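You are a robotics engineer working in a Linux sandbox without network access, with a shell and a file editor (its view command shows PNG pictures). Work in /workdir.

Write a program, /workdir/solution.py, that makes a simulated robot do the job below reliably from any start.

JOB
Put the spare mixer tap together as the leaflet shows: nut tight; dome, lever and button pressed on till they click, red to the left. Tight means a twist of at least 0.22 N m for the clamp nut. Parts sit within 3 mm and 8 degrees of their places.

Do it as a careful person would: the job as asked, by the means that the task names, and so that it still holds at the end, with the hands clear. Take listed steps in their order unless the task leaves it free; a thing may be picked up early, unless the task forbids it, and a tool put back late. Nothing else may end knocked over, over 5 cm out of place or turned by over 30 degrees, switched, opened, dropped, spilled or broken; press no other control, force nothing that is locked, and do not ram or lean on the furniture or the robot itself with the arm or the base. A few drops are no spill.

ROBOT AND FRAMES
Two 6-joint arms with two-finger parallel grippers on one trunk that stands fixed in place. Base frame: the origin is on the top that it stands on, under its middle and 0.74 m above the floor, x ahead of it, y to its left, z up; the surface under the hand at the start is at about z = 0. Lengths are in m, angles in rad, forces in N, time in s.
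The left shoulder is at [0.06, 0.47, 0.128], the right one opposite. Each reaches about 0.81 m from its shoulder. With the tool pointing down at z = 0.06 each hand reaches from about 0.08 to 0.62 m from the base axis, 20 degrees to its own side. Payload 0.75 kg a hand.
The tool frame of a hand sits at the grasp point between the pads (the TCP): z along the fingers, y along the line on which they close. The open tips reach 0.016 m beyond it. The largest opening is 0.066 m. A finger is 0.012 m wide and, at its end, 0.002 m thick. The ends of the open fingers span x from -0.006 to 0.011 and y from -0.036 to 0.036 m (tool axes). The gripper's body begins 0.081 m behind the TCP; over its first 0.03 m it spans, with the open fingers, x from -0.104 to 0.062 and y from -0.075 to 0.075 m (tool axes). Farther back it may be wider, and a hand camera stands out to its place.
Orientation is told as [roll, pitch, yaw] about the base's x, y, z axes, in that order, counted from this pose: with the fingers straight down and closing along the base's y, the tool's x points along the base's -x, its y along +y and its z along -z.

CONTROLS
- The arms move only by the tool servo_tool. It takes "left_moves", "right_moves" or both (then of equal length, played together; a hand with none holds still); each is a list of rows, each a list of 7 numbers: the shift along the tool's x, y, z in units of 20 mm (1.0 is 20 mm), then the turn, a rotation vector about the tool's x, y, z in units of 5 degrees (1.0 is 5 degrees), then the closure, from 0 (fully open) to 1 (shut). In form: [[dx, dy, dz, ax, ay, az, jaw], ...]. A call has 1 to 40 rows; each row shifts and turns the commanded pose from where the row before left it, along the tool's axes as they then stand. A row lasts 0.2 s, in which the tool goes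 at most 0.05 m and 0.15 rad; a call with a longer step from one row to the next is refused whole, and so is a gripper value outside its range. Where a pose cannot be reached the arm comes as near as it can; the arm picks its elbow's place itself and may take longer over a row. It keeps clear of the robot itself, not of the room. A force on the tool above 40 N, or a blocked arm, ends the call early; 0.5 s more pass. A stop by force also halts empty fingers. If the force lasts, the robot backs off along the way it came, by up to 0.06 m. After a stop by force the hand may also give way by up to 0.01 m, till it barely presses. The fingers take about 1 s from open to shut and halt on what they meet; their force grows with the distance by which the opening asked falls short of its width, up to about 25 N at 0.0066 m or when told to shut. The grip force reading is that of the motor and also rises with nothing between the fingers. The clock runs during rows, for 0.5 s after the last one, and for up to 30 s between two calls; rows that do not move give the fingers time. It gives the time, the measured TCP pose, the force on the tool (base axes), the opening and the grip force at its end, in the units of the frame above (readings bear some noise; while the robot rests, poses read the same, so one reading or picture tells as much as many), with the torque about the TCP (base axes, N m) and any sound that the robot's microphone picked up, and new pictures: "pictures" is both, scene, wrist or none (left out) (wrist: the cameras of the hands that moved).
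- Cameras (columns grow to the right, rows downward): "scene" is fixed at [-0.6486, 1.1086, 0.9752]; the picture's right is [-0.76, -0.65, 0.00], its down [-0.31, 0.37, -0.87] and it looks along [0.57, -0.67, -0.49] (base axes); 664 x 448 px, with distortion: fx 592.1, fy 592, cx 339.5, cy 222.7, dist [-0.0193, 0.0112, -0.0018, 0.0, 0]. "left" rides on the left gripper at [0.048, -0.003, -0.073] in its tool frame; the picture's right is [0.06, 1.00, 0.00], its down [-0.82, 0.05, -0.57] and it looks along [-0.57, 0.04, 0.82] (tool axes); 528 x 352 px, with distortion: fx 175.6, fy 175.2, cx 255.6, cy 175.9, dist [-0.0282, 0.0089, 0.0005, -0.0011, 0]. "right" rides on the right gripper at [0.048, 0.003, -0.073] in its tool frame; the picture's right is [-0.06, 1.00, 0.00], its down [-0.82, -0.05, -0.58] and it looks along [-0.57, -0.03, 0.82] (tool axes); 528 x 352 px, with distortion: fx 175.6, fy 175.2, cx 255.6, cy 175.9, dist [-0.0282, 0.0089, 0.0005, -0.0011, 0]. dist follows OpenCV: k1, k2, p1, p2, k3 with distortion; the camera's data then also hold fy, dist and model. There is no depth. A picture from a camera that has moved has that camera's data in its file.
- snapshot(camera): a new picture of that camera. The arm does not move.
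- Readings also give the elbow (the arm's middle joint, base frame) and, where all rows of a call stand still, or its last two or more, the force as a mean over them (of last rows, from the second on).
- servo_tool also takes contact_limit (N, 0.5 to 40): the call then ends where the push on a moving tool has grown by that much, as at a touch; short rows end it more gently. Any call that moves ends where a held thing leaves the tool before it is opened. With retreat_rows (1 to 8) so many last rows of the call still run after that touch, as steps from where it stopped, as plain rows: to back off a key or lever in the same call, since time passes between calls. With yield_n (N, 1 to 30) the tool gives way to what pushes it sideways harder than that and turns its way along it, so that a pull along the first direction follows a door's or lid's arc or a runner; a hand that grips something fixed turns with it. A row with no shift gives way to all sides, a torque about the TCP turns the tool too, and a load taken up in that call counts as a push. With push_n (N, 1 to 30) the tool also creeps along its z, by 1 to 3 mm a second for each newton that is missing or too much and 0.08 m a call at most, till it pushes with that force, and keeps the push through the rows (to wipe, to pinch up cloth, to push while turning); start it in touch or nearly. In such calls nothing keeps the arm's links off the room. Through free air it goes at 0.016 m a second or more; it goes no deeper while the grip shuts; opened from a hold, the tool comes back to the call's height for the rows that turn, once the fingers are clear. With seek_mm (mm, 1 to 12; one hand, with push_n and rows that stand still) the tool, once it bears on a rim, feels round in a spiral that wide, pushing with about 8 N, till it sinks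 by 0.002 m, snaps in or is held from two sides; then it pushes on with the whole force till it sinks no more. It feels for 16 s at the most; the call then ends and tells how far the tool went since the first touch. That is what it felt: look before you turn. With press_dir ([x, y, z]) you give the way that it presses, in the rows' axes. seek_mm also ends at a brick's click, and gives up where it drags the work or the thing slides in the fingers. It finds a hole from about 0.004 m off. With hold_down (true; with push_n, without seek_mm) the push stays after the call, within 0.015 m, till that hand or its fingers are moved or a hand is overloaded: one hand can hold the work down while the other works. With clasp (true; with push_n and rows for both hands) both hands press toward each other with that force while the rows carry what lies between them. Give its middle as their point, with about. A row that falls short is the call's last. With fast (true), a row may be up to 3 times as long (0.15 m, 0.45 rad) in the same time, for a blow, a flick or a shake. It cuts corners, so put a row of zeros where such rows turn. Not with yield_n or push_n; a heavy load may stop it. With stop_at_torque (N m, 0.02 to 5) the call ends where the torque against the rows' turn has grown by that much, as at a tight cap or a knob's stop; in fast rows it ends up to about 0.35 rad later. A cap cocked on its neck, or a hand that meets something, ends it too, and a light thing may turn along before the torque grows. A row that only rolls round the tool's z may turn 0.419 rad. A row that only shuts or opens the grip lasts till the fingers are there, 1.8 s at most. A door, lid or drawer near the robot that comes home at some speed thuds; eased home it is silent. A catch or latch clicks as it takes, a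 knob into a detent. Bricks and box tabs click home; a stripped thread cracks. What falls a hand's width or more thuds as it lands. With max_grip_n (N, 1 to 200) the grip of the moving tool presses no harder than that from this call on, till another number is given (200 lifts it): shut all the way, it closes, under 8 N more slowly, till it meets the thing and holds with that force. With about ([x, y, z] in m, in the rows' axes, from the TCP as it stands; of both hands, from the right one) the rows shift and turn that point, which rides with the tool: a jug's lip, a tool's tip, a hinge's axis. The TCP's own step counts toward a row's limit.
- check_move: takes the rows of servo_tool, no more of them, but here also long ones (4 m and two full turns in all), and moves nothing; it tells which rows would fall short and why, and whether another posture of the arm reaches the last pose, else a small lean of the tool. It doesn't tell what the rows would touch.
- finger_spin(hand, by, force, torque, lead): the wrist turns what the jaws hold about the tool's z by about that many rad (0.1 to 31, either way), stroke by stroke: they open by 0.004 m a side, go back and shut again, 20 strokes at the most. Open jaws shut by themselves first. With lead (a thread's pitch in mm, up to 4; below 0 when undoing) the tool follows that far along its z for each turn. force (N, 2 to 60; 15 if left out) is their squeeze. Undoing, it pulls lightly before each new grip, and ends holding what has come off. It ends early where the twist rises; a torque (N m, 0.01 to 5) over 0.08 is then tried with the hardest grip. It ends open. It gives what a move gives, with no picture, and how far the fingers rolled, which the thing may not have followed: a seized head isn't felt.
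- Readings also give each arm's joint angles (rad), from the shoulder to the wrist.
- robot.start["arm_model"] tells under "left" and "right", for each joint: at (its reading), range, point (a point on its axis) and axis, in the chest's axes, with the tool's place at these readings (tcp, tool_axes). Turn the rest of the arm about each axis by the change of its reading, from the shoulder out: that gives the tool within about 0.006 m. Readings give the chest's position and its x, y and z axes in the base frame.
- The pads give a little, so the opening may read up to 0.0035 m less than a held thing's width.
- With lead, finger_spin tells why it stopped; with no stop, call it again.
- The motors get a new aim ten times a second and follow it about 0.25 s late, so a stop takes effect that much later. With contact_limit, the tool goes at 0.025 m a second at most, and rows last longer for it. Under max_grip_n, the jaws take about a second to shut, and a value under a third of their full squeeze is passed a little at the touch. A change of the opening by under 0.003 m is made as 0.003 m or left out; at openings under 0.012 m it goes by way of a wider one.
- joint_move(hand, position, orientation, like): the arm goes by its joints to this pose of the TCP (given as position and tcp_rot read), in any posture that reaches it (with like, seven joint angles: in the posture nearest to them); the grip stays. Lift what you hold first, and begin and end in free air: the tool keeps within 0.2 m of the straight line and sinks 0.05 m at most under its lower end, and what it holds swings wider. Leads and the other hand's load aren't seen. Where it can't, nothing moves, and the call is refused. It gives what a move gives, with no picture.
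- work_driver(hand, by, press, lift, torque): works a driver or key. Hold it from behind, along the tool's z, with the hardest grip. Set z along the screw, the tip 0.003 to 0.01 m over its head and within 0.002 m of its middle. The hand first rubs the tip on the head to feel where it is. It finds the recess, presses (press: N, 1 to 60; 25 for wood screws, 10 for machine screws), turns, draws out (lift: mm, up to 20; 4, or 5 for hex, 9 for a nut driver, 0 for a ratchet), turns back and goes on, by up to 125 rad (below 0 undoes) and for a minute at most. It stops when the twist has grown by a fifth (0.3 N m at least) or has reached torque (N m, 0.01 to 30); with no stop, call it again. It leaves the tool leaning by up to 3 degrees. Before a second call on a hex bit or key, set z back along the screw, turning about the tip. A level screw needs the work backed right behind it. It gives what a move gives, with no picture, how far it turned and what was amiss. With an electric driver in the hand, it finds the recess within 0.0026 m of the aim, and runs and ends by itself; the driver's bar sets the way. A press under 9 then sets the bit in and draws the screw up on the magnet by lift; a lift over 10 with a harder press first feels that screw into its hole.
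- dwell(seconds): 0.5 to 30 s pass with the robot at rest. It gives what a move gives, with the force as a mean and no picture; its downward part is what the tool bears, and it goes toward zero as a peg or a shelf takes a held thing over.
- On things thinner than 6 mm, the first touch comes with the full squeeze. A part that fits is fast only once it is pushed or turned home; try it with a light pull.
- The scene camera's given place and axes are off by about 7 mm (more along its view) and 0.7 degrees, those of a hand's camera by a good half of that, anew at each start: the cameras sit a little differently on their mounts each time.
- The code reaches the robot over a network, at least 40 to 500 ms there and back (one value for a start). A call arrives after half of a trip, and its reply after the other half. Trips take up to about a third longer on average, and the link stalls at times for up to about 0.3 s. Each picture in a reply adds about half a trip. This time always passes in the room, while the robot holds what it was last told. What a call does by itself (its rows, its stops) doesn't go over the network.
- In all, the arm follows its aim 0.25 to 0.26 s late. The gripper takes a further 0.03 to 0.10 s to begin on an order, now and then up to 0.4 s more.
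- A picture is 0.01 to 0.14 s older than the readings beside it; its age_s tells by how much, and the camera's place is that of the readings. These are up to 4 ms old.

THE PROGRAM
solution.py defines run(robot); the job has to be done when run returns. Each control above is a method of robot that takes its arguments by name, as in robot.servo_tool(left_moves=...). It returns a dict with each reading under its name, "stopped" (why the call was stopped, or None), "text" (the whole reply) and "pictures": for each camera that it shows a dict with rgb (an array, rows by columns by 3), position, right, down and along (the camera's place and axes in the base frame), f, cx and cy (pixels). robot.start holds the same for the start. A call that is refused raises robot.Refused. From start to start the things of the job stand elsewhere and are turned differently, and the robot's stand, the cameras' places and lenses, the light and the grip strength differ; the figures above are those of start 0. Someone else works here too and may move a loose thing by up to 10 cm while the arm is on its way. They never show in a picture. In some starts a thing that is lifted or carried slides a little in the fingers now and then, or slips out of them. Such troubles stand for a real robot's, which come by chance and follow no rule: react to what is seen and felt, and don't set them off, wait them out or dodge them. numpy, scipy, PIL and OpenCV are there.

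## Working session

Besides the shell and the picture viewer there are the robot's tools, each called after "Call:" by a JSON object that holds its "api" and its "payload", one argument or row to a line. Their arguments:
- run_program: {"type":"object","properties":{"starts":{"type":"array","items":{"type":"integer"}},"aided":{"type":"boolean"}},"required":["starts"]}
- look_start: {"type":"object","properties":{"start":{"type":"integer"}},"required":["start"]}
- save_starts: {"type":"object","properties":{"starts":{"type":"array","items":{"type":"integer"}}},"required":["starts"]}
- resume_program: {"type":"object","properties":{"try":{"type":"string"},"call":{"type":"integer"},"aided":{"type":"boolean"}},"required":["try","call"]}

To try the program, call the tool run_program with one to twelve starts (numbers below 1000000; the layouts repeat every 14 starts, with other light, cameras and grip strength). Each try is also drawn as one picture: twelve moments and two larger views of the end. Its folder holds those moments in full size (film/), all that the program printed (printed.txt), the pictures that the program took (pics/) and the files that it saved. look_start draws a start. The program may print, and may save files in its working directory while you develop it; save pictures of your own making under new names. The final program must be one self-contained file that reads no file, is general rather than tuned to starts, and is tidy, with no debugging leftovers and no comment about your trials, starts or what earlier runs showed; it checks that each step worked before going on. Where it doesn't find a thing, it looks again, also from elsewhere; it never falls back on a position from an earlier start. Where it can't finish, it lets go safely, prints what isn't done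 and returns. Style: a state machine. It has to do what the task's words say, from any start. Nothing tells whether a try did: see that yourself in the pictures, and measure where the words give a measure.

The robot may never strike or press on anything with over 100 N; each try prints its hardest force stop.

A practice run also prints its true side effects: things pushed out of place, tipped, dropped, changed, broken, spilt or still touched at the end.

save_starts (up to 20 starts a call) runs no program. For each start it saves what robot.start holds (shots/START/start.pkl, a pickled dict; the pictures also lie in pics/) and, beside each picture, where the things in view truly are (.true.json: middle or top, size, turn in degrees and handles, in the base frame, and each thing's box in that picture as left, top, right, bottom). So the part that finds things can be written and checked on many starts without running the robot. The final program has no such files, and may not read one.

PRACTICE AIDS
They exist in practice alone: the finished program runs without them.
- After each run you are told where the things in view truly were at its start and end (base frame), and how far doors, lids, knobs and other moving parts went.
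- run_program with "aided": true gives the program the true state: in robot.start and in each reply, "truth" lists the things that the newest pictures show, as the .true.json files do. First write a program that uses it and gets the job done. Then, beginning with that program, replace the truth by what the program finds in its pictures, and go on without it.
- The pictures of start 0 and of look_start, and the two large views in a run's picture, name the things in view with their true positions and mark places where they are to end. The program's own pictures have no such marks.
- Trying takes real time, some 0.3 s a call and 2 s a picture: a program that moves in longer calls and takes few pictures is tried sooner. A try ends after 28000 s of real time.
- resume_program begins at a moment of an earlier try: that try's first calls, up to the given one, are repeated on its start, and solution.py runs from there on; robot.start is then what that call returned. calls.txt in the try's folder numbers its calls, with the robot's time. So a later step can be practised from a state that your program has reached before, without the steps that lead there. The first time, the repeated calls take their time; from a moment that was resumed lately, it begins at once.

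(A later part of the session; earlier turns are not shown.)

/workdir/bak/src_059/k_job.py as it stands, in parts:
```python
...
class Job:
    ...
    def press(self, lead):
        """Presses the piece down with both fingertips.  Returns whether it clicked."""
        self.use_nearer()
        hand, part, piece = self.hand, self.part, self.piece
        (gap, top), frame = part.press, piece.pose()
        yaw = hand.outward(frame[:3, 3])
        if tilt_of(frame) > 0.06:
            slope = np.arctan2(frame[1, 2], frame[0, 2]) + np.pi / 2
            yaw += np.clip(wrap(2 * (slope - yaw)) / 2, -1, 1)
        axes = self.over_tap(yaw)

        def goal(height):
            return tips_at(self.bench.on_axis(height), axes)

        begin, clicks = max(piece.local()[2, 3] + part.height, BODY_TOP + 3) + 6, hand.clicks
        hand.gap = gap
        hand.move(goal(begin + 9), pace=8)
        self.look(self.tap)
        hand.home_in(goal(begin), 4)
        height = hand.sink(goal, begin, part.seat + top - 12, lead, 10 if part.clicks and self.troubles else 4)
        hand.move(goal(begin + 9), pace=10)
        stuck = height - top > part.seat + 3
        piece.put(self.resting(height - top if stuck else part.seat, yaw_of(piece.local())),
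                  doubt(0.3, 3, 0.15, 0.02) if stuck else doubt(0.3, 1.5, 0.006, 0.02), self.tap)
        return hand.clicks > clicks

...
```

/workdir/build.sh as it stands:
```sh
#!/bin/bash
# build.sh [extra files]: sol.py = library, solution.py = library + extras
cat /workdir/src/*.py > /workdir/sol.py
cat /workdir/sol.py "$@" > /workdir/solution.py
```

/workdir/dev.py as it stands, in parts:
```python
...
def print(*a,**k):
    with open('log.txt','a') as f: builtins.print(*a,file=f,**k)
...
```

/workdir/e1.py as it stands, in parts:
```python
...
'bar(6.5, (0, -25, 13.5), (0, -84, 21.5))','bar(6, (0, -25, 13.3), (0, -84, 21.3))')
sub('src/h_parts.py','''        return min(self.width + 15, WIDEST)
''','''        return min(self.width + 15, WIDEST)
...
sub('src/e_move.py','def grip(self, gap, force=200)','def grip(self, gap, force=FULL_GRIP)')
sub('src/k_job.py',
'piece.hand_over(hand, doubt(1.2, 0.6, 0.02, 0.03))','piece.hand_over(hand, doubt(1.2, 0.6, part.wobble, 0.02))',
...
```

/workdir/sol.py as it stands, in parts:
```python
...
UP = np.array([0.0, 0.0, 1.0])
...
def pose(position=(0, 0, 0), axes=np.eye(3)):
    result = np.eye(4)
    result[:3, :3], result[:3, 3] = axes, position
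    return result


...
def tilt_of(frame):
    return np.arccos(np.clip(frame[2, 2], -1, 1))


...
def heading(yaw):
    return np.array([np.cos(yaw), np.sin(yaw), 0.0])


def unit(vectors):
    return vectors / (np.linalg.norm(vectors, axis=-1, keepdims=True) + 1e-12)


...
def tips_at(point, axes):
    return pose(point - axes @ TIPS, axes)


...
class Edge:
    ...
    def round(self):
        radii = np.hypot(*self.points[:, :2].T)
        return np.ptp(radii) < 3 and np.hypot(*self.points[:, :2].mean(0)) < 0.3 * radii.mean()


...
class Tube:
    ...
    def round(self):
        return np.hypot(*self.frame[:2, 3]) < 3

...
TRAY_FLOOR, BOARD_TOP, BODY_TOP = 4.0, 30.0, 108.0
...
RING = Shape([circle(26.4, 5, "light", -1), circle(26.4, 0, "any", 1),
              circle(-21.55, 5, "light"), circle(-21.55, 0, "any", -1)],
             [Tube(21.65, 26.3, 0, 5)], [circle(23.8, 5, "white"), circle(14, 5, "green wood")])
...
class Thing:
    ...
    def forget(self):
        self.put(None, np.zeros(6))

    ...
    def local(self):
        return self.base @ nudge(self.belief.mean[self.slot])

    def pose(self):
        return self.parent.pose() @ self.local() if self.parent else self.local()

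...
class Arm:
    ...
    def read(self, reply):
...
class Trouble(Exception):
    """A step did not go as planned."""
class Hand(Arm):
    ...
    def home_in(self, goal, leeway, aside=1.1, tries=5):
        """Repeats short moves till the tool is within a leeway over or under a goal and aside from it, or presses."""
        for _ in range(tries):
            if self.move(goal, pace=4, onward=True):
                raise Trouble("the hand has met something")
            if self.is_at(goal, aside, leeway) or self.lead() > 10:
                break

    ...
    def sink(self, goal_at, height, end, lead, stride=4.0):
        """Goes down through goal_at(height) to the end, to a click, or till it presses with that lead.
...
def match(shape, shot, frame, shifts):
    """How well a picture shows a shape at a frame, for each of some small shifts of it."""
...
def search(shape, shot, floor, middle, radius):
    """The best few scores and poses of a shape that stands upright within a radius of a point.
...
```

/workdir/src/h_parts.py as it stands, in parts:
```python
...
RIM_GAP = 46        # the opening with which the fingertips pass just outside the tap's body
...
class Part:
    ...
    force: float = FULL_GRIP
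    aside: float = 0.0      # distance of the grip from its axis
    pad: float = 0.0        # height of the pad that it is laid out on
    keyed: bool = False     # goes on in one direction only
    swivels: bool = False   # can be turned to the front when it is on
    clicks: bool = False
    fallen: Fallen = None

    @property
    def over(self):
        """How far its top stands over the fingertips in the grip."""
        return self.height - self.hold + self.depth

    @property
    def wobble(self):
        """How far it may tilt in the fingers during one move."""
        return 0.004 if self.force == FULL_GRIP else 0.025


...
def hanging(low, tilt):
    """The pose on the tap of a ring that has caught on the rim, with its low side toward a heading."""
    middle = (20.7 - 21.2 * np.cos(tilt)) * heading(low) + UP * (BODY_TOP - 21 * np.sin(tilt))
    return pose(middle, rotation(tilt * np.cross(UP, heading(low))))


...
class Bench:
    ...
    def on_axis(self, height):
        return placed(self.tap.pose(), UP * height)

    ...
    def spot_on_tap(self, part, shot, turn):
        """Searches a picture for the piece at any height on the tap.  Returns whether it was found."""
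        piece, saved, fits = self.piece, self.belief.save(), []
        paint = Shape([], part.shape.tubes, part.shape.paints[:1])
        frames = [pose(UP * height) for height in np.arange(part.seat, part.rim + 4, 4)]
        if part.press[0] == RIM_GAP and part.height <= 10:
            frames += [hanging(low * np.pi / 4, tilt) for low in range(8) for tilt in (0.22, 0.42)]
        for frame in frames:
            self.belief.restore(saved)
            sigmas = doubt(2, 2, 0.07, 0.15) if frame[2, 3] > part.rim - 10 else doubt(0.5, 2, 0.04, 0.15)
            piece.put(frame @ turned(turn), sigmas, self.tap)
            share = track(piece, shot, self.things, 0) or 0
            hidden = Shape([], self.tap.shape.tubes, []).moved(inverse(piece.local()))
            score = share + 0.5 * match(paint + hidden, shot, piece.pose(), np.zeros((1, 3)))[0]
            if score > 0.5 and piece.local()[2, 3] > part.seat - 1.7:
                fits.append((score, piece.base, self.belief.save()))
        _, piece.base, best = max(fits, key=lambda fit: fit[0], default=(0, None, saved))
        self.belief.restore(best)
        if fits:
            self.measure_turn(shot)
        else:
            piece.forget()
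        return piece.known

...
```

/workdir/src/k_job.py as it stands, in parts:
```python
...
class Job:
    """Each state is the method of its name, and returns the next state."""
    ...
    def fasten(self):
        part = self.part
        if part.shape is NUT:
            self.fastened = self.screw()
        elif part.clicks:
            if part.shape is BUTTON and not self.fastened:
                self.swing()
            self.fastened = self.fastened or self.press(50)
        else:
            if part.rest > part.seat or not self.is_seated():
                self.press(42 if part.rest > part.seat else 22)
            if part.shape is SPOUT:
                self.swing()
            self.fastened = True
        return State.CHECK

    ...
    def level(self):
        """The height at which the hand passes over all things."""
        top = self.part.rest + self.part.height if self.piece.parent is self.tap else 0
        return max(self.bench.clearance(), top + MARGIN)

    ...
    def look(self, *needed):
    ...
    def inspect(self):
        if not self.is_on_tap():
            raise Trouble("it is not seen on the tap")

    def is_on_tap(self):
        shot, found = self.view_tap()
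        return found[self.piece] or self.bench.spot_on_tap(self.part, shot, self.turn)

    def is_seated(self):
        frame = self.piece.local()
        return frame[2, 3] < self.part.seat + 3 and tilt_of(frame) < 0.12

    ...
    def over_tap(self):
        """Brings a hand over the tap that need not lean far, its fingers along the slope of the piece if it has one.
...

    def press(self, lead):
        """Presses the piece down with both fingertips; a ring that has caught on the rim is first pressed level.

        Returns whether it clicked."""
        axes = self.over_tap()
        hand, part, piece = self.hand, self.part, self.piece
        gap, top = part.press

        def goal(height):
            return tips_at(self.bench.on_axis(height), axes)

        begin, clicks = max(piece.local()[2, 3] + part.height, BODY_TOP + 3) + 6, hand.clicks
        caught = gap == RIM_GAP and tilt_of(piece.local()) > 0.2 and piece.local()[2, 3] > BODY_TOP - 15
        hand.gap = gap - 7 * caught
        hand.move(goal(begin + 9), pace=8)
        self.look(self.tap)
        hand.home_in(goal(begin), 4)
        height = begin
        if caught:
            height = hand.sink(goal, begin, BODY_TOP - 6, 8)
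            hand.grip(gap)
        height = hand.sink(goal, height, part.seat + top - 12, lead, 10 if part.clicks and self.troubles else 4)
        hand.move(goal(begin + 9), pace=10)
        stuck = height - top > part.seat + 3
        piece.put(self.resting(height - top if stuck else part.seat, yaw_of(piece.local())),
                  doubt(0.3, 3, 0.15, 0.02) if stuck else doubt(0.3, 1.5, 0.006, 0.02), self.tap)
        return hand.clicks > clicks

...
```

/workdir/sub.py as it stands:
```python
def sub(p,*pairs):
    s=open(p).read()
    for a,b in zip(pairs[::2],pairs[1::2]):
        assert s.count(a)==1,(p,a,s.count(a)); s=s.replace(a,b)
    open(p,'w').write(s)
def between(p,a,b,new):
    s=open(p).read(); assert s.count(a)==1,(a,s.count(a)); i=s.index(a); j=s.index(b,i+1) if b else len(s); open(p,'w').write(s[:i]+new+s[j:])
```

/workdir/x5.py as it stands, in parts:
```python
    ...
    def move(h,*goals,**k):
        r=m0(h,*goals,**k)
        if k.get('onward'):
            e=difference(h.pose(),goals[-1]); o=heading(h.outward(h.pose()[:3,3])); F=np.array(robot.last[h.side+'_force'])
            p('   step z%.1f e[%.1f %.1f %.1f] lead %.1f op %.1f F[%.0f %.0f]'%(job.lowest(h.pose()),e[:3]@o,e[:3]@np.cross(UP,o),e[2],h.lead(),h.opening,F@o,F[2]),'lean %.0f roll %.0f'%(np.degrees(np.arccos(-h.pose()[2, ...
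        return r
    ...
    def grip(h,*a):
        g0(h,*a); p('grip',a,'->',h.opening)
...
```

```bash
cd /workdir && python3 - <<'E'
from sub import *
sub('src/h_parts.py',
'''    middle = (20.7 - 21.2 * np.cos(tilt)) * heading(low) + UP * (BODY_TOP - 21 * np.sin(tilt))
''','''    middle = (20.7 - 21.2 * np.cos(tilt)) * heading(low) + UP * (BODY_TOP - 6 - 5 * tilt)
''',
'''        if part.press[0] == RIM_GAP and part.height <= 10:
            frames += [hanging(low * np.pi / 4, tilt) for low in range(8) for tilt in (0.22, 0.42)]
''','''        if part.is_ring:
            frames += [hanging(low, tilt) for tilt in np.arange(0.22, 1.4, 0.22)
                       for low in np.linspace(0, 2 * np.pi, int(5 + 18 * tilt), endpoint=False)]
''',
'''    @property
    def wobble(self):''','''    @property
    def is_ring(self):
        """Whether it is so flat that it can hang aslant on the tap's rim."""
        return self.press[0] == RIM_GAP and self.height <= 10

    @property
    def wobble(self):''')
sub('src/k_job.py',
'''        else:
            if part.rest > part.seat or not self.is_seated():
''','''        else:
            self.unhook()
            if part.rest > part.seat or not self.is_seated():
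''',
'''        return found[self.piece] or self.bench.spot_on_tap(self.part, shot, self.turn)
''','''        return found[self.piece] and not self.is_hooked() or self.bench.spot_on_tap(self.part, shot, self.turn)

    def is_hooked(self):
        frame = self.piece.local()
        return self.part.is_ring and tilt_of(frame) > 0.2 and frame[2, 3] > BODY_TOP - 18
''',
'''    def press(self, lead):
        """Presses the piece down with both fingertips; a ring that has caught on the rim is first pressed level.

        Returns whether it clicked."""
''','''    def unhook(self):
        """Draws the high side of a ring that hangs on the rim out over it, with the shut fingers in its hole."""
        for _ in range(3):
            if not self.is_hooked():
                return
            axes = self.over_tap()
            hand, low = self.hand, unit(self.piece.pose()[:3, 2] * [1, 1, 0])

            def goal(aside, height):
                return tips_at(self.bench.on_axis(BODY_TOP + height) + aside * low, axes)

            hand.gap = 0
            hand.move(goal(14, 20), pace=8)
            self.look(self.tap)
            hand.home_in(goal(14, 2), 1.2)
            for aside in (2, -9, -16, -20):
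                hand.move(goal(aside, 1.5), pace=3, onward=True)
            hand.move(goal(-13, 6), goal(-13, 20), pace=4)
            self.piece.forget()
            self.inspect()
        if self.is_hooked():
            raise Trouble("it hangs on the rim")

    def press(self, lead):
        """Presses the piece down with both fingertips.  Returns whether it clicked."""
''',
'''        caught = gap == RIM_GAP and tilt_of(piece.local()) > 0.2 and piece.local()[2, 3] > BODY_TOP - 15
        hand.gap = gap - 7 * caught
''','''        hand.gap = gap
''',
'''        height = begin
        if caught:
            height = hand.sink(goal, begin, BODY_TOP - 6, 8)
            hand.grip(gap)
        height = hand.sink(goal, height, part''','''        height = hand.sink(goal, begin, part''')
E
cat > x10.py <<'E'
# ---- dev: rings are let go off centre on purpose
STOP=lambda job: len(job.waiting)<6
def _off(job,lo,hi):
    rng=np.random.default_rng(int(abs(job.tap.pose()[0,3])*1000)+len(job.waiting)); a=rng.uniform(0,2*np.pi); r=rng.uniform(lo,hi)
    print('FORCED',job.part.name,round(r,1),round(np.degrees(a))); return r*heading(a)
_lay=Job.lay_seal
def lay(job):
    if getattr(job,'forced',None) is job.part: return _lay(job)
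    job.forced=job.part; d=_off(job,1.5,4.5); h0=job.holding_at
    job.holding_at=lambda h,*a: pose(d)@h0(h,*a)
    try: return _lay(job)
    finally: del job.holding_at
Job.lay_seal=lay
_slide=Job.slide_on
def slide(job,goal):
    if job.part.shape is not RING or getattr(job,'forced',None) is job.part: return _slide(job,goal)
    job.forced=job.part; d=_off(job,1.5,3)
    return _slide(job,lambda h: pose(d)@goal(h))
Job.slide_on=slide
E
./build.sh dev.py x5.py x10.py && python3 -c "import solution"
```

```text
(no output)
```

Call:
{"api": "run_program", "payload": {
  "starts": [0,1,2,3,4,5,11,13],
  "aided": true
}}

```text
start 0: the program ran to its end; ended at 1065 s after 561 calls; force stops 0; side effects: none; picture: runs/089_start0/film.png
truly, at the start (base frame, m): tap body middle [0.352, -0.004, 0.054], turned -153.0 degrees; base seal middle [0.241, 0.176, 0.014], turned -89.0 degrees; chrome plinth middle [0.249, -0.229, 0.009], turned -91.0 degrees; bearing ring middle [0.329, 0.177, 0.015], turned -89.0 degrees; swivel spout middle [0.36, 0.266, 0.033], turned -89.0 degrees; bearing ring middle [0.417, 0.179, 0.015], turned -89.0 degrees; tap cartridge middle [0.422, -0.32, 0.036], turned -91.0 degrees; clamp nut middle [0.337, -0.23, 0.012], turned -91.0 degrees; chrome dome middle [0.425, -0.232, 0.015], turned -91.0 degrees; tap lever middle [0.288, -0.318, 0.018], turned -91.0 degrees; index button middle [0.2, 0.373, 0.006], turned -87.0 degrees; green tray middle [0.328, 0.221, 0.013], turned -89.0 degrees; yellow tray middle [0.336, -0.274, 0.006], turned -91.0 degrees; tap leaflet middle [0.607, 0.014, 0.133], turned -90.0 degrees
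truly, at the end (base frame, m): tap body middle [0.352, -0.005, 0.054], turned -153.0 degrees; base seal middle [0.353, -0.005, 0.034], turned -108.0 degrees; chrome plinth middle [0.353, -0.005, 0.041], turned -92.0 degrees; bearing ring middle [0.352, -0.005, 0.094], turned -97.0 degrees; swivel spout middle [0.323, 0.051, 0.079], turned -153.0 degrees; bearing ring middle [0.352, -0.005, 0.049], turned -123.0 degrees; tap cartridge middle [0.422, -0.32, 0.036], turned -91.0 degrees; clamp nut middle [0.337, -0.23, 0.012], turned -91.0 degrees; chrome dome middle [0.425, -0.232, 0.015], turned -91.0 degrees; tap lever middle [0.288, -0.318, 0.018], turned -91.0 degrees; index button middle [0.2, 0.373, 0.006], turned -87.0 degrees; green tray middle [0.328, 0.221, 0.013], turned -89.0 degrees; yellow tray middle [0.336, -0.274, 0.006], turned -91.0 degrees; tap leaflet middle [0.607, 0.014, 0.133], turned -90.0 degrees

start 1: the program ran to its end; ended at 1627 s after 600 calls; force stops 0; side effects: none; picture: runs/089_start1/film.png
truly, at the start (base frame, m): tap body middle [0.29, -0.002, 0.054], turned 135.0 degrees; base seal middle [0.249, 0.197, 0.014], turned -91.0 degrees; chrome plinth middle [0.252, -0.218, 0.009], turned -89.0 degrees; bearing ring middle [0.337, 0.196, 0.015], turned -91.0 degrees; swivel spout middle [0.371, 0.283, 0.033], turned -91.0 degrees; bearing ring middle [0.425, 0.194, 0.015], turned -91.0 degrees; tap cartridge middle [0.428, -0.303, 0.036], turned -89.0 degrees; clamp nut middle [0.34, -0.216, 0.012], turned -89.0 degrees; chrome dome middle [0.428, -0.214, 0.015], turned -89.0 degrees; tap lever middle [0.294, -0.305, 0.018], turned -89.0 degrees; index button middle [0.26, 0.381, 0.006], turned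 152.0 degrees; yellow tray middle [0.341, -0.26, 0.006], turned -89.0 degrees; green tray middle [0.337, 0.24, 0.013], turned -91.0 degrees; tap leaflet middle [0.604, -0.001, 0.133], turned -90.0 degrees; yellow tea towel middle [0.288, -0.587, 0.028], its own corners [[0.285, -0.63, 0.001], [0.256, -0.708, 0.001], [0.338, -0.592, 0.001], [0.334, -0.452, 0.001]], 19% lying open
truly, at the end (base frame, m): tap body middle [0.239, -0.04, 0.054], turned 113.0 degrees; base seal middle [0.239, -0.039, 0.104], turned -105.0 degrees; chrome plinth middle [0.252, -0.218, 0.009], turned -89.0 degrees; bearing ring middle [0.337, 0.196, 0.015], turned -91.0 degrees; swivel spout middle [0.371, 0.283, 0.033], turned -91.0 degrees; bearing ring middle [0.425, 0.194, 0.015], turned -91.0 degrees; tap cartridge middle [0.428, -0.303, 0.036], turned -89.0 degrees; clamp nut middle [0.34, -0.216, 0.012], turned -89.0 degrees; chrome dome middle [0.428, -0.214, 0.015], turned -89.0 degrees; tap lever middle [0.294, -0.305, 0.018], turned -89.0 degrees; index button middle [0.26, 0.381, 0.006], turned 152.0 degrees; yellow tray middle [0.341, -0.26, 0.006], turned -89.0 degrees; green tray middle [0.337, 0.24, 0.013], turned -91.0 degrees; yellow tea towel middle [0.288, -0.587, 0.028], its own corners [[0.285, -0.63, 0.001], [0.256, -0.708, 0.001], [0.338, -0.592, 0.001], [0.334, -0.452, 0.001]], 19% lying open

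start 2: the program ran to its end; ended at 1028 s after 492 calls; force stops 1, the hardest at 40 N; side effects: none; picture: runs/089_start2/film.png
truly, at the start (base frame, m): tap body middle [0.36, -0.014, 0.054], turned 50.0 degrees; base seal middle [0.252, 0.191, 0.014], turned -90.0 degrees; chrome plinth middle [0.243, -0.206, 0.009], turned -91.0 degrees; bearing ring middle [0.34, 0.191, 0.015], turned -90.0 degrees; swivel spout middle [0.372, 0.279, 0.033], turned -90.0 degrees; bearing ring middle [0.428, 0.191, 0.015], turned -90.0 degrees; tap cartridge middle [0.416, -0.296, 0.036], turned -91.0 degrees; clamp nut middle [0.331, -0.207, 0.012], turned -91.0 degrees; chrome dome middle [0.419, -0.208, 0.015], turned -91.0 degrees; tap lever middle [0.282, -0.294, 0.018], turned -91.0 degrees; index button middle [0.23, 0.359, 0.006], turned -160.0 degrees; green tray middle [0.34, 0.235, 0.013], turned -90.0 degrees; yellow tray middle [0.33, -0.251, 0.006], turned -91.0 degrees; tap leaflet middle [0.615, -0.015, 0.133], turned -90.0 degrees
truly, at the end (base frame, m): tap body middle [0.36, -0.012, 0.054], turned 50.0 degrees; base seal middle [0.361, -0.011, 0.034], turned -108.0 degrees; chrome plinth middle [0.36, -0.012, 0.041], turned -93.0 degrees; bearing ring middle [0.36, -0.011, 0.094], turned -80.0 degrees; swivel spout middle [0.408, -0.052, 0.079], turned 50.0 degrees; bearing ring middle [0.36, -0.012, 0.049], turned -96.0 degrees; tap cartridge middle [0.416, -0.296, 0.036], turned -91.0 degrees; clamp nut middle [0.331, -0.207, 0.012], turned -91.0 degrees; chrome dome middle [0.419, -0.208, 0.015], turned -91.0 degrees; tap lever middle [0.282, -0.294, 0.018], turned -91.0 degrees; index button middle [0.23, 0.359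, 0.006], turned -160.0 degrees; yellow tray middle [0.33, -0.251, 0.006], turned -91.0 degrees; green tray middle [0.34, 0.235, 0.013], turned -90.0 degrees; tap leaflet middle [0.615, -0.015, 0.133], turned -90.0 degrees

start 3: the program ran to its end; ended at 1366 s after 717 calls; force stops 0; side effects: none; picture: runs/089_start3/film.png
truly, at the start (base frame, m): tap body middle [0.282, 0.0, 0.054], turned -130.0 degrees; base seal middle [0.252, 0.191, 0.014], turned -90.0 degrees; chrome plinth middle [0.252, -0.221, 0.009], turned -90.0 degrees; bearing ring middle [0.34, 0.191, 0.015], turned -90.0 degrees; swivel spout middle [0.372, 0.279, 0.033], turned -90.0 degrees; bearing ring middle [0.428, 0.191, 0.015], turned -90.0 degrees; tap cartridge middle [0.427, -0.309, 0.036], turned -90.0 degrees; clamp nut middle [0.34, -0.221, 0.012], turned -90.0 degrees; chrome dome middle [0.428, -0.221, 0.015], turned -90.0 degrees; tap lever middle [0.292, -0.309, 0.018], turned -90.0 degrees; index button middle [0.271, 0.378, 0.006], turned 40.0 degrees; green tray middle [0.34, 0.235, 0.013], turned -90.0 degrees; yellow tray middle [0.34, -0.265, 0.006], turned -90.0 degrees; tap leaflet middle [0.606, -0.002, 0.133], turned -87.0 degrees
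truly, at the end (base frame, m): tap body middle [0.282, -0.001, 0.054], turned -130.0 degrees; base seal middle [0.281, -0.001, 0.034], turned -89.0 degrees; chrome plinth middle [0.282, -0.001, 0.041], turned -71.0 degrees; bearing ring middle [0.34, 0.191, 0.015], turned -90.0 degrees; swivel spout middle [0.372, 0.279, 0.033], turned -90.0 degrees; bearing ring middle [0.281, -0.001, 0.104], turned -134.0 degrees; tap cartridge middle [0.427, -0.309, 0.036], turned -90.0 degrees; clamp nut middle [0.34, -0.221, 0.012], turned -90.0 degrees; chrome dome middle [0.428, -0.221, 0.015], turned -90.0 degrees; tap lever middle [0.292, -0.309, 0.018], turned -90.0 degrees; index button middle [0.271, 0.378, 0.006], turned 40.0 degrees; yellow tray middle [0.34, -0.265, 0.006], turned -90.0 degrees; green tray middle [0.34, 0.235, 0.013], turned -90.0 degrees; yellow tea towel middle [0.288, -0.587, 0.028], its own corners [[0.285, -0.63, 0.001], [0.256, -0.708, 0.001], [0.338, -0.592, 0.001], [0.334, -0.453, 0.001]], 19% lying open

start 4: the program ran to its end; ended at 433 s after 187 calls; force stops 1, the hardest at 40 N; side effects: mixer seal is still touched; picture: runs/089_start4/film.png
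truly, at the start (base frame, m): tap body middle [0.314, -0.042, 0.054], turned -24.0 degrees; base seal middle [0.209, 0.193, 0.014], turned -89.0 degrees; chrome plinth middle [0.202, -0.221, 0.009], turned -90.0 degrees; bearing ring middle [0.297, 0.194, 0.015], turned -89.0 degrees; swivel spout middle [0.328, 0.283, 0.033], turned -89.0 degrees; bearing ring middle [0.385, 0.196, 0.015], turned -89.0 degrees; tap cartridge middle [0.377, -0.309, 0.036], turned -90.0 degrees; clamp nut middle [0.29, -0.221, 0.012], turned -90.0 degrees; chrome dome middle [0.378, -0.221, 0.015], turned -90.0 degrees; tap lever middle [0.242, -0.309, 0.018], turned -90.0 degrees; index button middle [0.166, 0.35, 0.006], turned -124.0 degrees; yellow tray middle [0.29, -0.265, 0.006], turned -90.0 degrees; green tray middle [0.296, 0.238, 0.013], turned -89.0 degrees; tap leaflet middle [0.565, 0.019, 0.133], turned -90.0 degrees; yellow tea towel middle [0.238, -0.587, 0.028], its own corners [[0.235, -0.63, 0.001], [0.206, -0.708, 0.001], [0.288, -0.592, 0.001], [0.284, -0.453, 0.001]], 19% lying open
truly, at the end (base frame, m): tap body middle [0.314, -0.042, 0.054], turned -24.0 degrees; base seal middle [0.206, -0.28, 0.201], turned -137.0 degrees; chrome plinth middle [0.202, -0.221, 0.009], turned -90.0 degrees; bearing ring middle [0.297, 0.194, 0.015], turned -89.0 degrees; swivel spout middle [0.328, 0.283, 0.033], turned -89.0 degrees; bearing ring middle [0.385, 0.196, 0.015], turned -89.0 degrees; tap cartridge middle [0.377, -0.309, 0.036], turned -90.0 degrees; clamp nut middle [0.29, -0.221, 0.012], turned -90.0 degrees; chrome dome middle [0.378, -0.221, 0.015], turned -90.0 degrees; tap lever middle [0.242, -0.309, 0.018], turned -90.0 degrees; index button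 middle [0.166, 0.35, 0.006], turned -124.0 degrees; yellow tray middle [0.29, -0.265, 0.006], turned -90.0 degrees; green tray middle [0.296, 0.238, 0.013], turned -89.0 degrees; yellow tea towel middle [0.238, -0.587, 0.028], its own corners [[0.235, -0.63, 0.001], [0.206, -0.708, 0.001], [0.288, -0.592, 0.001], [0.284, -0.453, 0.001]], 19% lying open

start 5: the program ran to its end; ended at 1011 s after 492 calls; force stops 0; side effects: none; picture: runs/089_start5/film.png
truly, at the start (base frame, m): tap body middle [0.294, -0.041, 0.054], turned 3.0 degrees; base seal middle [0.256, 0.189, 0.014], turned -88.0 degrees; chrome plinth middle [0.253, -0.223, 0.009], turned -87.0 degrees; bearing ring middle [0.344, 0.192, 0.015], turned -88.0 degrees; swivel spout middle [0.373, 0.281, 0.033], turned -88.0 degrees; bearing ring middle [0.432, 0.195, 0.015], turned -88.0 degrees; tap cartridge middle [0.432, -0.301, 0.036], turned -87.0 degrees; clamp nut middle [0.341, -0.218, 0.012], turned -87.0 degrees; chrome dome middle [0.429, -0.213, 0.015], turned -87.0 degrees; tap lever middle [0.298, -0.309, 0.018], turned -87.0 degrees; index button middle [0.217, 0.272, 0.01], turned 145.0 degrees; green tray middle [0.343, 0.236, 0.013], turned -88.0 degrees; yellow tray middle [0.343, -0.262, 0.006], turned -87.0 degrees; tap leaflet middle [0.603, -0.001, 0.133], turned -90.0 degrees
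truly, at the end (base frame, m): tap body middle [0.294, -0.041, 0.054], turned 3.0 degrees; base seal middle [0.294, -0.041, 0.104], turned -105.0 degrees; chrome plinth middle [0.253, -0.223, 0.009], turned -87.0 degrees; bearing ring middle [0.344, 0.192, 0.015], turned -88.0 degrees; swivel spout middle [0.373, 0.281, 0.033], turned -88.0 degrees; bearing ring middle [0.432, 0.195, 0.015], turned -88.0 degrees; tap cartridge middle [0.432, -0.301, 0.036], turned -87.0 degrees; clamp nut middle [0.341, -0.218, 0.012], turned -87.0 degrees; chrome dome middle [0.429, -0.213, 0.015], turned -87.0 degrees; tap lever middle [0.298, -0.309, 0.018], turned -87.0 degrees; index button middle [0.217, 0.272, 0.01], turned 145.0 degrees; yellow tray middle [0.343, -0.262, 0.006], turned -87.0 degrees; green tray middle [0.343, 0.236, 0.013], turned -88.0 degrees; yellow tea towel middle [0.288, -0.587, 0.028], its own corners [[0.285, -0.63, 0.001], [0.256, -0.708, 0.001], [0.338, -0.592, 0.001], [0.334, -0.452, 0.001]], 19% lying open

start 11: the program ran to its end; ended at 744 s after 410 calls; force stops 0; side effects: none; picture: runs/089_start11/film.png
truly, at the start (base frame, m): tap body middle [0.397, -0.018, 0.054], turned 70.0 degrees; base seal middle [0.262, 0.172, 0.014], turned -82.0 degrees; chrome plinth middle [0.251, -0.212, 0.009], turned -94.0 degrees; bearing ring middle [0.349, 0.184, 0.015], turned -82.0 degrees; swivel spout middle [0.369, 0.276, 0.033], turned -82.0 degrees; bearing ring middle [0.436, 0.196, 0.015], turned -82.0 degrees; tap cartridge middle [0.419, -0.311, 0.036], turned -94.0 degrees; clamp nut middle [0.338, -0.218, 0.012], turned -94.0 degrees; chrome dome middle [0.426, -0.223, 0.015], turned -94.0 degrees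; tap lever middle [0.285, -0.303, 0.018], turned -94.0 degrees; index button middle [0.214, 0.25, 0.01], turned -9.0 degrees; yellow tray middle [0.336, -0.262, 0.006], turned -94.0 degrees; green tray middle [0.343, 0.228, 0.013], turned -82.0 degrees; tap leaflet middle [0.616, -0.016, 0.133], turned -90.0 degrees; yellow tea towel middle [0.288, -0.587, 0.028], its own corners [[0.285, -0.63, 0.001], [0.256, -0.708, 0.001], [0.338, -0.592, 0.001], [0.334, -0.453, 0.001]], 19% lying open
truly, at the end (base frame, m): tap body middle [0.397, -0.018, 0.054], turned 70.0 degrees; base seal middle [0.397, -0.018, 0.034], turned -106.0 degrees; chrome plinth middle [0.397, -0.018, 0.041], turned -98.0 degrees; bearing ring middle [0.397, -0.018, 0.094], turned -85.0 degrees; swivel spout middle [0.455, -0.041, 0.079], turned 69.0 degrees; bearing ring middle [0.396, -0.018, 0.049], turned -114.0 degrees; tap cartridge middle [0.419, -0.311, 0.036], turned -94.0 degrees; clamp nut middle [0.338, -0.218, 0.012], turned -94.0 degrees; chrome dome middle [0.426, -0.223, 0.015], turned -94.0 degrees; tap lever middle [0.285, -0.303, 0.018], turned -94.0 degrees; yellow tray middle [0.336, -0.262, 0.006], turned -94.0 degrees; tap leaflet middle [0.616, -0.016, 0.133], turned -90.0 degrees; green tray middle [0.342, 0.228, 0.013], turned -82.0 degrees

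start 13: the program ran to its end; ended at 1398 s after 639 calls; force stops 1, the hardest at 40 N; side effects: none; picture: runs/089_start13/film.png
truly, at the start (base frame, m): tap body middle [0.368, -0.023, 0.054], turned 148.0 degrees; base seal middle [0.257, 0.187, 0.014], turned -91.0 degrees; chrome plinth middle [0.245, -0.215, 0.009], turned -87.0 degrees; bearing ring middle [0.345, 0.186, 0.015], turned -91.0 degrees; swivel spout middle [0.379, 0.273, 0.033], turned -91.0 degrees; bearing ring middle [0.433, 0.185, 0.015], turned -91.0 degrees; tap cartridge middle [0.424, -0.293, 0.036], turned -87.0 degrees; clamp nut middle [0.332, -0.21, 0.012], turned -87.0 degrees; chrome dome middle [0.42, -0.205, 0.015], turned -87.0 degrees; tap lever middle [0.29, -0.3, 0.018], turned -87.0 degrees; index button middle [0.285, 0.348, 0.006], turned -179.0 degrees; yellow tray middle [0.335, -0.254, 0.006], turned -87.0 degrees; green tray middle [0.346, 0.23, 0.013], turned -91.0 degrees; tap leaflet middle [0.602, -0.079, 0.133], turned -90.0 degrees; yellow tea towel middle [0.288, -0.587, 0.028], its own corners [[0.285, -0.63, 0.001], [0.256, -0.708, 0.001], [0.338, -0.592, 0.001], [0.334, -0.452, 0.001]], 19% lying open
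truly, at the end (base frame, m): tap body middle [0.367, -0.025, 0.054], turned 148.0 degrees; base seal middle [0.366, -0.025, 0.034], turned -86.0 degrees; chrome plinth middle [0.367, -0.025, 0.041], turned -93.0 degrees; bearing ring middle [0.366, -0.025, 0.094], turned -107.0 degrees; swivel spout middle [0.4, 0.029, 0.079], turned 148.0 degrees; bearing ring middle [0.367, -0.025, 0.049], turned -105.0 degrees; tap cartridge middle [0.424, -0.293, 0.036], turned -87.0 degrees; clamp nut middle [0.332, -0.21, 0.012], turned -87.0 degrees; chrome dome middle [0.42, -0.205, 0.015], turned -87.0 degrees; tap lever middle [0.29, -0.3, 0.018], turned -87.0 degrees; index button middle [0.285, 0.348, 0.006], turned -179.0 degrees; yellow tray middle [0.335, -0.254, 0.006], turned -87.0 degrees; green tray middle [0.346, 0.23, 0.013], turned -91.0 degrees; tap leaflet middle [0.602, -0.079, 0.133], turned -90.0 degrees
```

```bash
cd /workdir && cat > hk.sh <<'E'
#!/bin/bash
# hk.sh run : what happens to rings after a forced release
python3 - "$@" <<'PY'
import re,sys
for d in sys.argv[1:]:
    L=open(f'/workdir/runs/{d}/log.txt').read().split('\n'); on=False; out=[]; tr=''
    for l in L:
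        if 'FORCED' in l: on=True; out.append('\n  '+l[7:]+':'); continue
        if not on: continue
        m=re.search(r'true z(\d+) tilt(\w+)',l)
        if m and ' look ' in l: tr=f'{m[1]}/{m[2]}'
        if ' look ' in l and not m: tr='?'
        m=re.search(r'^(\d+).*ON TAP\? (\w+) (?:\(array\(\[.*, *([\d.]+)\s*\]\), (\d+))?',l)
        if m: out.append(f'{m[1]}[{float(m[3] or 0):.0f}/{m[4]} true {tr}]')
        m=re.search(r'^(\d+).*== (.*) ([A-Z_]+)$',l)
        if m:
            out.append(m[3][:3])
            if m[3]=='FIND' and out[-2]=='CHE': on=False
        if re.match(r'^[a-z ]+, \w+: ',l): out.append('!'+l.split(': ',1)[1][:22]+'!')
    print(d,' '.join(out)[:1500])
PY
E
chmod +x hk.sh; ./hk.sh 089_start{0,1,2,3,4,5,11,13}
```

```text
089_start0 
  base seal 3.0 297: FAS CHE FIN 
  lower bearing ring 1.6 134: FAS CHE 193[101/19 true 90/19] !it is not down in its ! REC 198[101/19 true 90/19] FAS !a place is out of the ! REC 213[101/19 true 90/19] FAS !a place is out of the ! REC 225[101/18 true 91/18] FAS !a place is out of the ! REC 237[50/3 true 46/0] FAS CHE FIN 
  upper bearing ring 2.4 262: 368[100/17 true 94/17] FAS 385[100/15 true ?] !a place is out of the ! REC 392[101/15 true 93/15] FAS !a place is out of the ! REC 399[101/14 true 93/15] FAS !a place is out of the ! REC 406[100/15 true 93/15] FAS 424[101/15 true ?] 439[101/14 true ?] 455[101/15 true ?] !it hangs on the rim! REC 460[101/15 true 93/15] FAS 475[101/14 true ?] 488[101/14 true ?] 503[102/14 true ?] !it hangs on the rim! REC 508[102/13 true 94/14] FAS 525[101/15 true ?] 542[102/14 true ?] 558[92/1 true ?] CHE
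089_start1 
  base seal 1.7 266: 43[98/47 true 75/47] FAS !the tap body is not se! REC !the tap body is nowher! REC !the tap body is nowher! REC !the tap body is nowher! REC !the tap body is nowher! REC !the tap body is nowher! REC !the tap body is nowher! REC !the tap body is nowher! REC !the tap body is nowher! GIV CLE
089_start2 
  base seal 4.2 267: 49[101/32 true 86/32] FAS !the tap body is not se! REC 57[101/47 true 86/32] FAS 70[104/17 true ?] 84[103/8 true ?] CHE FIN 
  lower bearing ring 2.0 151: FAS CHE 216[101/21 true 88/22] !it is not down in its ! REC 221[101/21 true 88/22] FAS 235[100/16 true ?] 248[101/14 true ?] 263[101/14 true ?] !it hangs on the rim! REC 268[101/14 true 94/14] FAS 285[101/14 true ?] 302[49/3 true ?] CHE FIN 
  upper bearing ring 3.0 58: !the fingers do not hol! REC 422[102/26 true ?] FAS 439[101/16 true ?] 455[100/15 true ?] !a place is out of the ! REC 462[100/16 true 93/15] FAS 475[101/15 true ?] 489[93/2 true ?] CHE
089_start3 
  base seal 2.3 158: 44[103/29 true 89/28] FAS 58[102/19 true ?] 71[102/19 true ?] 84[102/18 true ?] !it hangs on the rim! REC 89[103/18 true 90/20] FAS 103[102/19 true ?] 117[102/18 true ?] 132[102/18 true ?] !it hangs on the rim! REC 137[102/17 true 91/19] FAS 151[102/18 true ?] 165[102/17 true ?] 178[103/13 true ?] !it hangs on the rim! REC 183[103/12 true 95/14] FAS 196[104/14 true ?] 210[102/8 true ?] CHE FIN 
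  lower bearing ring 2.8 213: !the fingers do not hol! REC 328[101/29 true ?] FAS 342[101/18 true ?] 356[101/16 true ?] 370[101/12 true ?] !it hangs on the rim! REC 375[101/14 true 94/14] FAS 390[101/12 true ?] 407[101/12 true ?] 421[101/13 true ?] !it hangs on the rim! REC 426[100/15 true 93/15] FAS 440[101/14 true ?] 457[101/14 true ?] 474[101/14 true ?] !it hangs on the rim! REC 479[100/14 true 94/15] FAS 495[101/14 true ?] 510[101/14 true ?] 525[101/14 true ?] !it hangs on the rim! REC 530[101/14 true 93/14] FAS 544[101/13 true ?] 557[101/12 true ?] 573[101/13 true ?] !it hangs on the rim! REC 578[101/14 true 94/14] FAS 592[100/13 true ?] 606[102/12 true ?] 622[101/14 true ?] !it hangs on the rim! REC 627[101/14 true 93/16] FAS 641[101/13 true ?] 654[101/14 true ?] 667[101/15 true ?] !it hangs on the rim! REC 672[101/15 true 95/16] FAS 685[101/13 true ?] 702[101/12 true ?] 715[101/14 true ?] !it hangs on the rim! GIV CLE
089_start4 
  base seal 1.8 86: FAS CHE 71[0/None true 93/86] !it is not seen on the ! REC FIN 128[0/None true ?] !the base seal is nowhe! REC FIN 185[0/None true ?] !the base seal is nowhe! GIV CLE
089_start5 
  base seal 3.4 219: 51[101/47 true 74/47] FAS 67[102/18 true ?] 80[103/19 true ?] 93[102/17 true ?] !it hangs on the rim! REC 98[102/16 true 92/18] FAS 115[102/17 true ?] 129[102/16 true ?] 144[102/16 true ?] !it hangs on the rim! REC 149[102/16 true 93/17] FAS 165[102/14 true ?] 181[102/15 true ?] 195[102/15 true ?] !it hangs on the rim! REC 200[103/15 true 94/17] FAS 215[102/16 true ?] 232[102/15 true ?] 246[102/15 true ?] !it hangs on the rim! REC 251[102/15 true 94/17] FAS 266[102/15 true ?] 283[102/15 true ?] 298[102/15 true ?] !it hangs on the rim! REC 303[102/15 true 93/17] FAS 316[102/15 true ?] 333[102/14 true ?] 346[102/14 true ?] !it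 hangs on the rim! REC 351[102/15 true 94/17] FAS 364[102/15 true ?] 381[102/15 true ?] 396[102/15 true ?] !it hangs on the rim! REC 401[103/15 true 94/17] FAS 415[102/14 true ?] 430[102/15 true ?] 444[102/15 true ?] !it hangs on the rim! REC 449[102/14 true 94/17] FAS 464[102/14 true ?] 477[102/15 true ?] 490[103/15 true ?] !it hangs on the rim! GIV CLE
089_start11 
  base seal 1.8 47: FAS CHE !it is not down in its ! REC FAS CHE FIN 
  lower bearing ring 1.8 196: FAS CHE FIN 
  upper bearing ring 1.9 174: 294[101/13 true 91/16] FAS 311[100/15 true ?] 326[101/14 true ?] 343[100/14 true ?] !it hangs on the rim! REC 348[100/14 true 92/15] FAS 362[101/14 true ?] 376[101/14 true ?] 389[100/14 true ?] !it hangs on the rim! REC 394[100/15 true 92/15] FAS 407[94/2 true ?] CHE
089_start13 
  base seal 2.1 70: FAS CHE FIN 
  lower bearing ring 2.6 339: 159[101/14 true 93/14] FAS 173[102/14 true ?] 190[101/14 true ?] 207[101/15 true ?] !it hangs on the rim! REC 212[100/16 true 95/16] FAS 226[101/15 true ?] 243[101/14 true ?] 260[100/16 true ?] !it hangs on the rim! REC 265[101/14 true 94/15] FAS 278[101/13 true ?] 291[100/14 true ?] 304[101/14 true ?] !it hangs on the rim! REC 309[101/14 true 94/14] FAS 323[101/14 true ?] 340[101/15 true ?] 354[101/13 true ?] !it hangs on the rim! REC 359[101/15 true 93/15] FAS 376[101/14 true ?] 392[101/14 true ?] 406[101/15 true ?] !it hangs on the rim! REC 411[101/15 true 93/15] FAS 427[101/15 true ?] 444[101/15 true ?] 461[101/14 true ?] !it hangs on the rim! REC 466[100/13 true 96/13] FAS 483[101/12 true ?] 497[101/11 true ?] CHE FIN 
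  upper bearing ring 2.7 167: FAS CHE
```

```bash
cd /workdir && sed -n '/FORCED base/,$p' runs/089_start1/log.txt | head -32 | cut -c1-190; echo; sed -n '/FORCED base/,$p' runs/089_start4/log.txt | head -36 | cut -c1-190; echo;  grep -A8 "^198 .*FASTEN" runs/089_start0/log.txt | cut -c1-190; grep -A6 "^49 .*FASTEN" runs/089_start2/log.txt | cut -c1-190
```

```text
FORCED base seal 1.7 266
39 t=76    step z111.2 e[0.4 -0.6 0.8] lead 2.1 op 5.0 F[-6 -3] lean 1 roll 3 
40 t=77 grip (14,) -> 14.0
43 t=82 look l green:1.0 yellow:0.92 body:0.82 seal:0.21 ON [  0.   0. 107.] y-137.6 t0.0 | seal err [ 6.   9.8 31.9] y73 true z75 tilt47 | body err [ 4.1  2.2 -0.1] y0 true z0 tilt0
43 t=82 ON TAP? True (array([-5.15,  5.87, 98.43]), 47)
43 t=82 == base seal FASTEN
46 t=94 look r green:0.22 yellow:0.47 body:0.15 seal:0.14 ON [-5.1  5.9 98.4] y-141.3 t47.5 | seal err [  5.6 -36.   19.4] y98 true z79 tilt40 | body err [  2.1 -24.8  -0.1] y11 true z0 tilt
base seal, fasten: the tap body is not seen where it should be
46 t=94 == base seal RECOVER
47 t=95 grip (78.4,) -> 64.4
51 t=103 look r green:0.15 yellow:0.55 body:0.25 seal:0.19 ON [-5.1  5.9 98.4] y-141.3 t47.5 | seal err [63.7 13.1  8.5] y103 true z90 tilt46 | body err [51.2 19.3  2. ] y16 true z-2 tilt12
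54 t=112 look l green:0.94 yellow:0.97 body:0.18 seal:0.17 ON [-5.1  5.9 98.4] y-141.3 t47.5 | seal err [58.4 33.2 10.5] y93 true z88 tilt21 | body err [58.9 41.4  0.1] y23 true z0 tilt0
54 t=112 search [(0.77, 248, -40, 114)]
57 t=122 look r green:0.77 yellow:0.91 body:0.17 seal:0.13 ON [-5.1  5.9 98.4] y-141.3 t47.5 | seal err [59.  33.5 10.6] y94 true z88 tilt21 | body err [59.6 41.6  0.1] y23 true z0 tilt0
57 t=122 search [(0.5, 252, -48, 112), (0.47, 276, -39, -66)]
60 t=132 look l green:0.9 yellow:0.97 body:0.21 seal:0.36 ON [-5.1  5.9 98.4] y-141.3 t47.5 | seal err [59.1 33.6 10.6] y94 true z88 tilt21 | body err [59.6 41.7  0.1] y23 true z0 tilt0
60 t=132 search []
63 t=143 look r green:0.9 yellow:0.91 body:0.25 seal:0.2 ON [-5.1  5.9 98.4] y-141.3 t47.5 | seal err [56.2 32.4 10.6] y93 true z88 tilt21 | body err [56.8 40.5  0.2] y23 true z0 tilt0
63 t=143 search [(0.3, 345, -201, -67)]
66 t=153 look l green:0.98 yellow:0.91 body:0.19 seal:0.11 ON [-5.1  5.9 98.4] y-141.3 t47.5 | seal err [56.2 32.6 10.7] y93 true z88 tilt21 | body err [56.7 40.7  0.2] y23 true z0 tilt0
66 t=153 search [(0.66, 247, -39, 114)]
69 t=162 look r green:0.61 yellow:0.84 body:0.26 seal:0.14 ON [-5.1  5.9 98.4] y-141.3 t47.5 | seal err [55.8 33.3 10.6] y93 true z88 tilt21 | body err [56.3 41.4  0.1] y22 true z0 tilt0
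69 t=162 search [(0.62, 247, -39, 113), (0.47, 288, -31, 91)]
72 t=172 look l green:0.94 body:0.26 ON [-5.1  5.9 98.4] y-141.3 t47.5 | seal err [55.7 33.4 10.6] y93 true z88 tilt21 | body err [56.3 41.5  0.1] y22 true z0 tilt0
72 t=172 search [(0.48, 246, -37, 112)]
75 t=180 look r yellow:0.69 body:0.28 seal:0.16 ON [-5.1  5.9 98.4] y-141.3 t47.5 | seal err [55.4 33.1 10.5] y93 true z88 tilt21 | body err [56.  41.2  0.1] y22 true z0 tilt0
75 t=180 search [(0.86, 244, -25, 109), (0.47, 247, 0, 108), (0.22, 251, -225, 174)]
78 t=188 look l green:0.98 body:0.16 ON [-5.1  5.9 98.4] y-141.3 t47.5 | seal err [55.4 33.1 10.5] y93 true z88 tilt21 | body err [56.  41.2  0.1] y22 true z0 tilt0
78 t=188 search []
81 t=196 look r yellow:0.94 body:0.22 ON [-5.1  5.9 98.4] y-141.3 t47.5 | seal err [54.7 32.7 10.5] y93 true z88 tilt21 | body err [55.3 40.8  0.1] y22 true z0 tilt0
81 t=196 search [(0.15, 338, -226, -172)]
84 t=204 look l green:0.86 body:0.22 ON [-5.1  5.9 98.4] y-141.3 t47.5 | seal err [54.7 32.8 10.5] y93 true z88 tilt21 | body err [55.3 40.9  0.1] y22 true z0 tilt0

FORCED base seal 1.8 86
39 t=70    step z112.0 e[-0.6 0.1 1.3] lead -1.6 op 5.0 F[1 -1] lean 1 roll -38 
40 t=71 grip (14,) -> 14.0
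43 t=77 look l green:1.0 yellow:0.77 body:0.75 seal:0.59 ON [  0.8  -0.1 105.9] y-21.0 t8.1 | seal err [ 3.3  0.9 24. ] y92 true z82 tilt32 | body err [2.4 4.7 0.1] y1 true z0 tilt0
43 t=77 == base seal FASTEN
46 t=86 look r green:0.85 yellow:0.93 body:0.82 seal:0.16 ON [  0.8  -0.1 106. ] y-21.0 t8.1 | seal err [ 1.7 -0.2 24.2] y92 true z82 tilt32 | body err [0.8 3.5 0.2] y1 true z0 tilt0
48 t=89 look r green:0.76 yellow:0.96 body:0.76 seal:0.25 ON [  0.8  -0.1 106. ] y-21.0 t8.0 | seal err [ 1.6 -0.4 24.2] y92 true z82 tilt32 | body err [0.8 3.3 0.2] y1 true z0 tilt0
49 t=91    step z117.3 e[0.6 -0.1 0.1] lead 1.9 op 45.9 F[11 4] lean 0 roll -29 
50 t=92    step z116.2 e[-0.1 0.9 2.9] lead 4.8 op 45.9 F[-4 -1] lean 0 roll -28 
51 t=94    step z112.3 e[-0.6 -0.3 0.1] lead 4.9 op 45.9 F[-5 -2] lean 0 roll -29 
52 t=96    step z96.7 e[-0.5 0.6 -3.6] lead 1.3 op 45.9 F[0 -1] lean 0 roll -29 
53 t=98    step z91.6 e[2.6 1.1 6.9] lead 8.2 op 46.8 F[-1 1] lean 1 roll -29 
54 t=100    step z87.7 e[-1.3 -0.6 0.1] lead 8.3 op 46.2 F[7 4] lean 0 roll -28 
55 t=102    step z66.4 e[-1.6 0.9 -9.4] lead -1.1 op 46.5 F[-4 -5] lean 1 roll -29 
56 t=104    step z56.8 e[0.4 -0.4 2.5] lead 1.4 op 46.2 F[-3 -3] lean 0 roll -28 
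57 t=106    step z54.4 e[0.3 -0.5 1.6] lead 3.0 op 45.9 F[9 3] lean 0 roll -28 
58 t=108    step z39.6 e[-0.9 -1.5 -2.9] lead 0.1 op 45.9 F[4 -1] lean 1 roll -28 
59 t=110    step z32.3 e[0.5 1.2 4.7] lead 4.8 op 46.2 F[2 3] lean 0 roll -29 
60 t=112    step z32.3 e[0.5 1.1 4.0] lead 8.7 op 46.2 F[10 12] lean 0 roll -29 
61 t=113    step z32.3 e[0.5 1.1 4.0] lead 12.7 op 46.2 F[5 11] lean 0 roll -29 
62 t=115    step z32.3 e[0.5 1.1 4.0] lead 16.7 op 46.2 F[-18 7] lean 0 roll -29 
63 t=116    step z32.3 e[0.5 1.1 4.0] lead 20.6 op 46.2 F[-6 16] lean 0 roll -29 
64 t=118    step z32.3 e[0.5 1.1 4.0] lead 24.6 op 46.2 F[-5 18] lean 0 roll -29 
65 t=119    step z32.3 e[0.4 1.1 4.0] lead 28.5 op 46.2 F[4 26] lean 1 roll -29 
66 t=120    step z32.4 e[0.5 1.1 4.1] lead 32.5 op 46.2 F[-13 24] lean 0 roll -29 
   >> 67 servo_tool ['stopped in row 4 (right hand): the force on the tool passed its limit at 40 N (the readings are from after the stop); the commanded pose is now the measured one']
67 t=122    step z32.2 e[0.6 1.2 3.8] lead 4.9 op 46.2 F[10 4] lean 0 roll -29 
68 t=125 == base seal CHECK
71 t=130 look r green:0.78 yellow:1.0 body:0.89 seal:0.5 ON [-0. -0. 32.] y-21.0 t0.0 | seal err [ 62.1  42.5 -60.8] y68 true z93 tilt86 | body err [-1.  -0.7  0.2] y0 true z0 tilt0
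71 t=130 ON TAP? False 
base seal, check: it is not seen on the tap
71 t=130 == base seal RECOVER
72 t=133 grip (80.10000000000001,) -> 66.10000000000001
73 t=134 == base seal FIND
76 t=142 look l green:0.85 body:0.84  |  | 
76 t=142 search [(0.89, 298, 195, 0), (0.88, 387, 196, 0), (0.71, 420, 290, 0)]

198 t=344 == lower bearing ring FASTEN
200 t=351 look l green:0.9 yellow:1.0 body:0.65 ring:0.93 ON [ -0.4  -0.2 102.4] y141.6 t19.4 | ring err [-7.   1.4 12.8] y91 true z90 tilt19 | body err [-7.   1.4  0.4] y-0 true z0 tilt0
202 t=354 look l green:0.8 yellow:1.0 body:0.6 ring:0.91 ON [ -0.5  -0.4 102.4] y141.6 t19.8 | ring err [-7.   1.4 12.7] y91 true z90 tilt19 | body err [-6.9  1.2  0.4] y-0 true z0 tilt0
203 t=356    step z112.2 e[-0.3 -0.3 1.9] lead -2.1 op 0.0 F[6 1] lean 0 roll 85 
204 t=357    step z113.9 e[-0.6 -0.5 3.6] lead 1.5 op 0.0 F[-19 -6] lean 0 roll 86 
205 t=359    step z108.3 e[0.1 -0.6 -2.1] lead -0.6 op 0.0 F[-9 -5] lean 0 roll 85 
206 t=360    step z110.2 e[0.1 0.5 -0.2] lead -0.8 op 0.0 F[6 2] lean 0 roll 85 
207 t=362    step z108.7 e[0.5 0.8 -1.1] lead -2.0 op 0.0 F[19 5] lean 0 roll 85 
208 t=364    step z111.9 e[0.9 -0.9 2.0] lead -0.1 op 0.0 F[17 5] lean 0 roll 86 
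49 t=97 == base seal FASTEN
52 t=109 look r green:0.94 yellow:0.88 body:0.44 seal:0.83 ON [ -1.    1.  106.1] y-67.0 t31.1 | seal err [-10.9  -4.9  20.1] y87 true z86 tilt32 | body err [-10.7  -8.6   0.1] y-1 true z0 t
base seal, fasten: the tap body is not seen where it should be
52 t=109 == base seal RECOVER
53 t=110 grip (80.10000000000001,) -> 66.10000000000001
57 t=118 look r green:0.57 yellow:0.96 body:0.73 seal:0.7 ON [ -1.8  -1.  103.6] y-67.0 t31.0 | seal err [-7.9 -8.3 17.9] y88 true z86 tilt32 | body err [ -8.6 -10.2   0.3] y-1 true z0 tilt0
57 t=118 ON TAP? True (array([ -0.79,  -0.47, 101.27]), 47)
```

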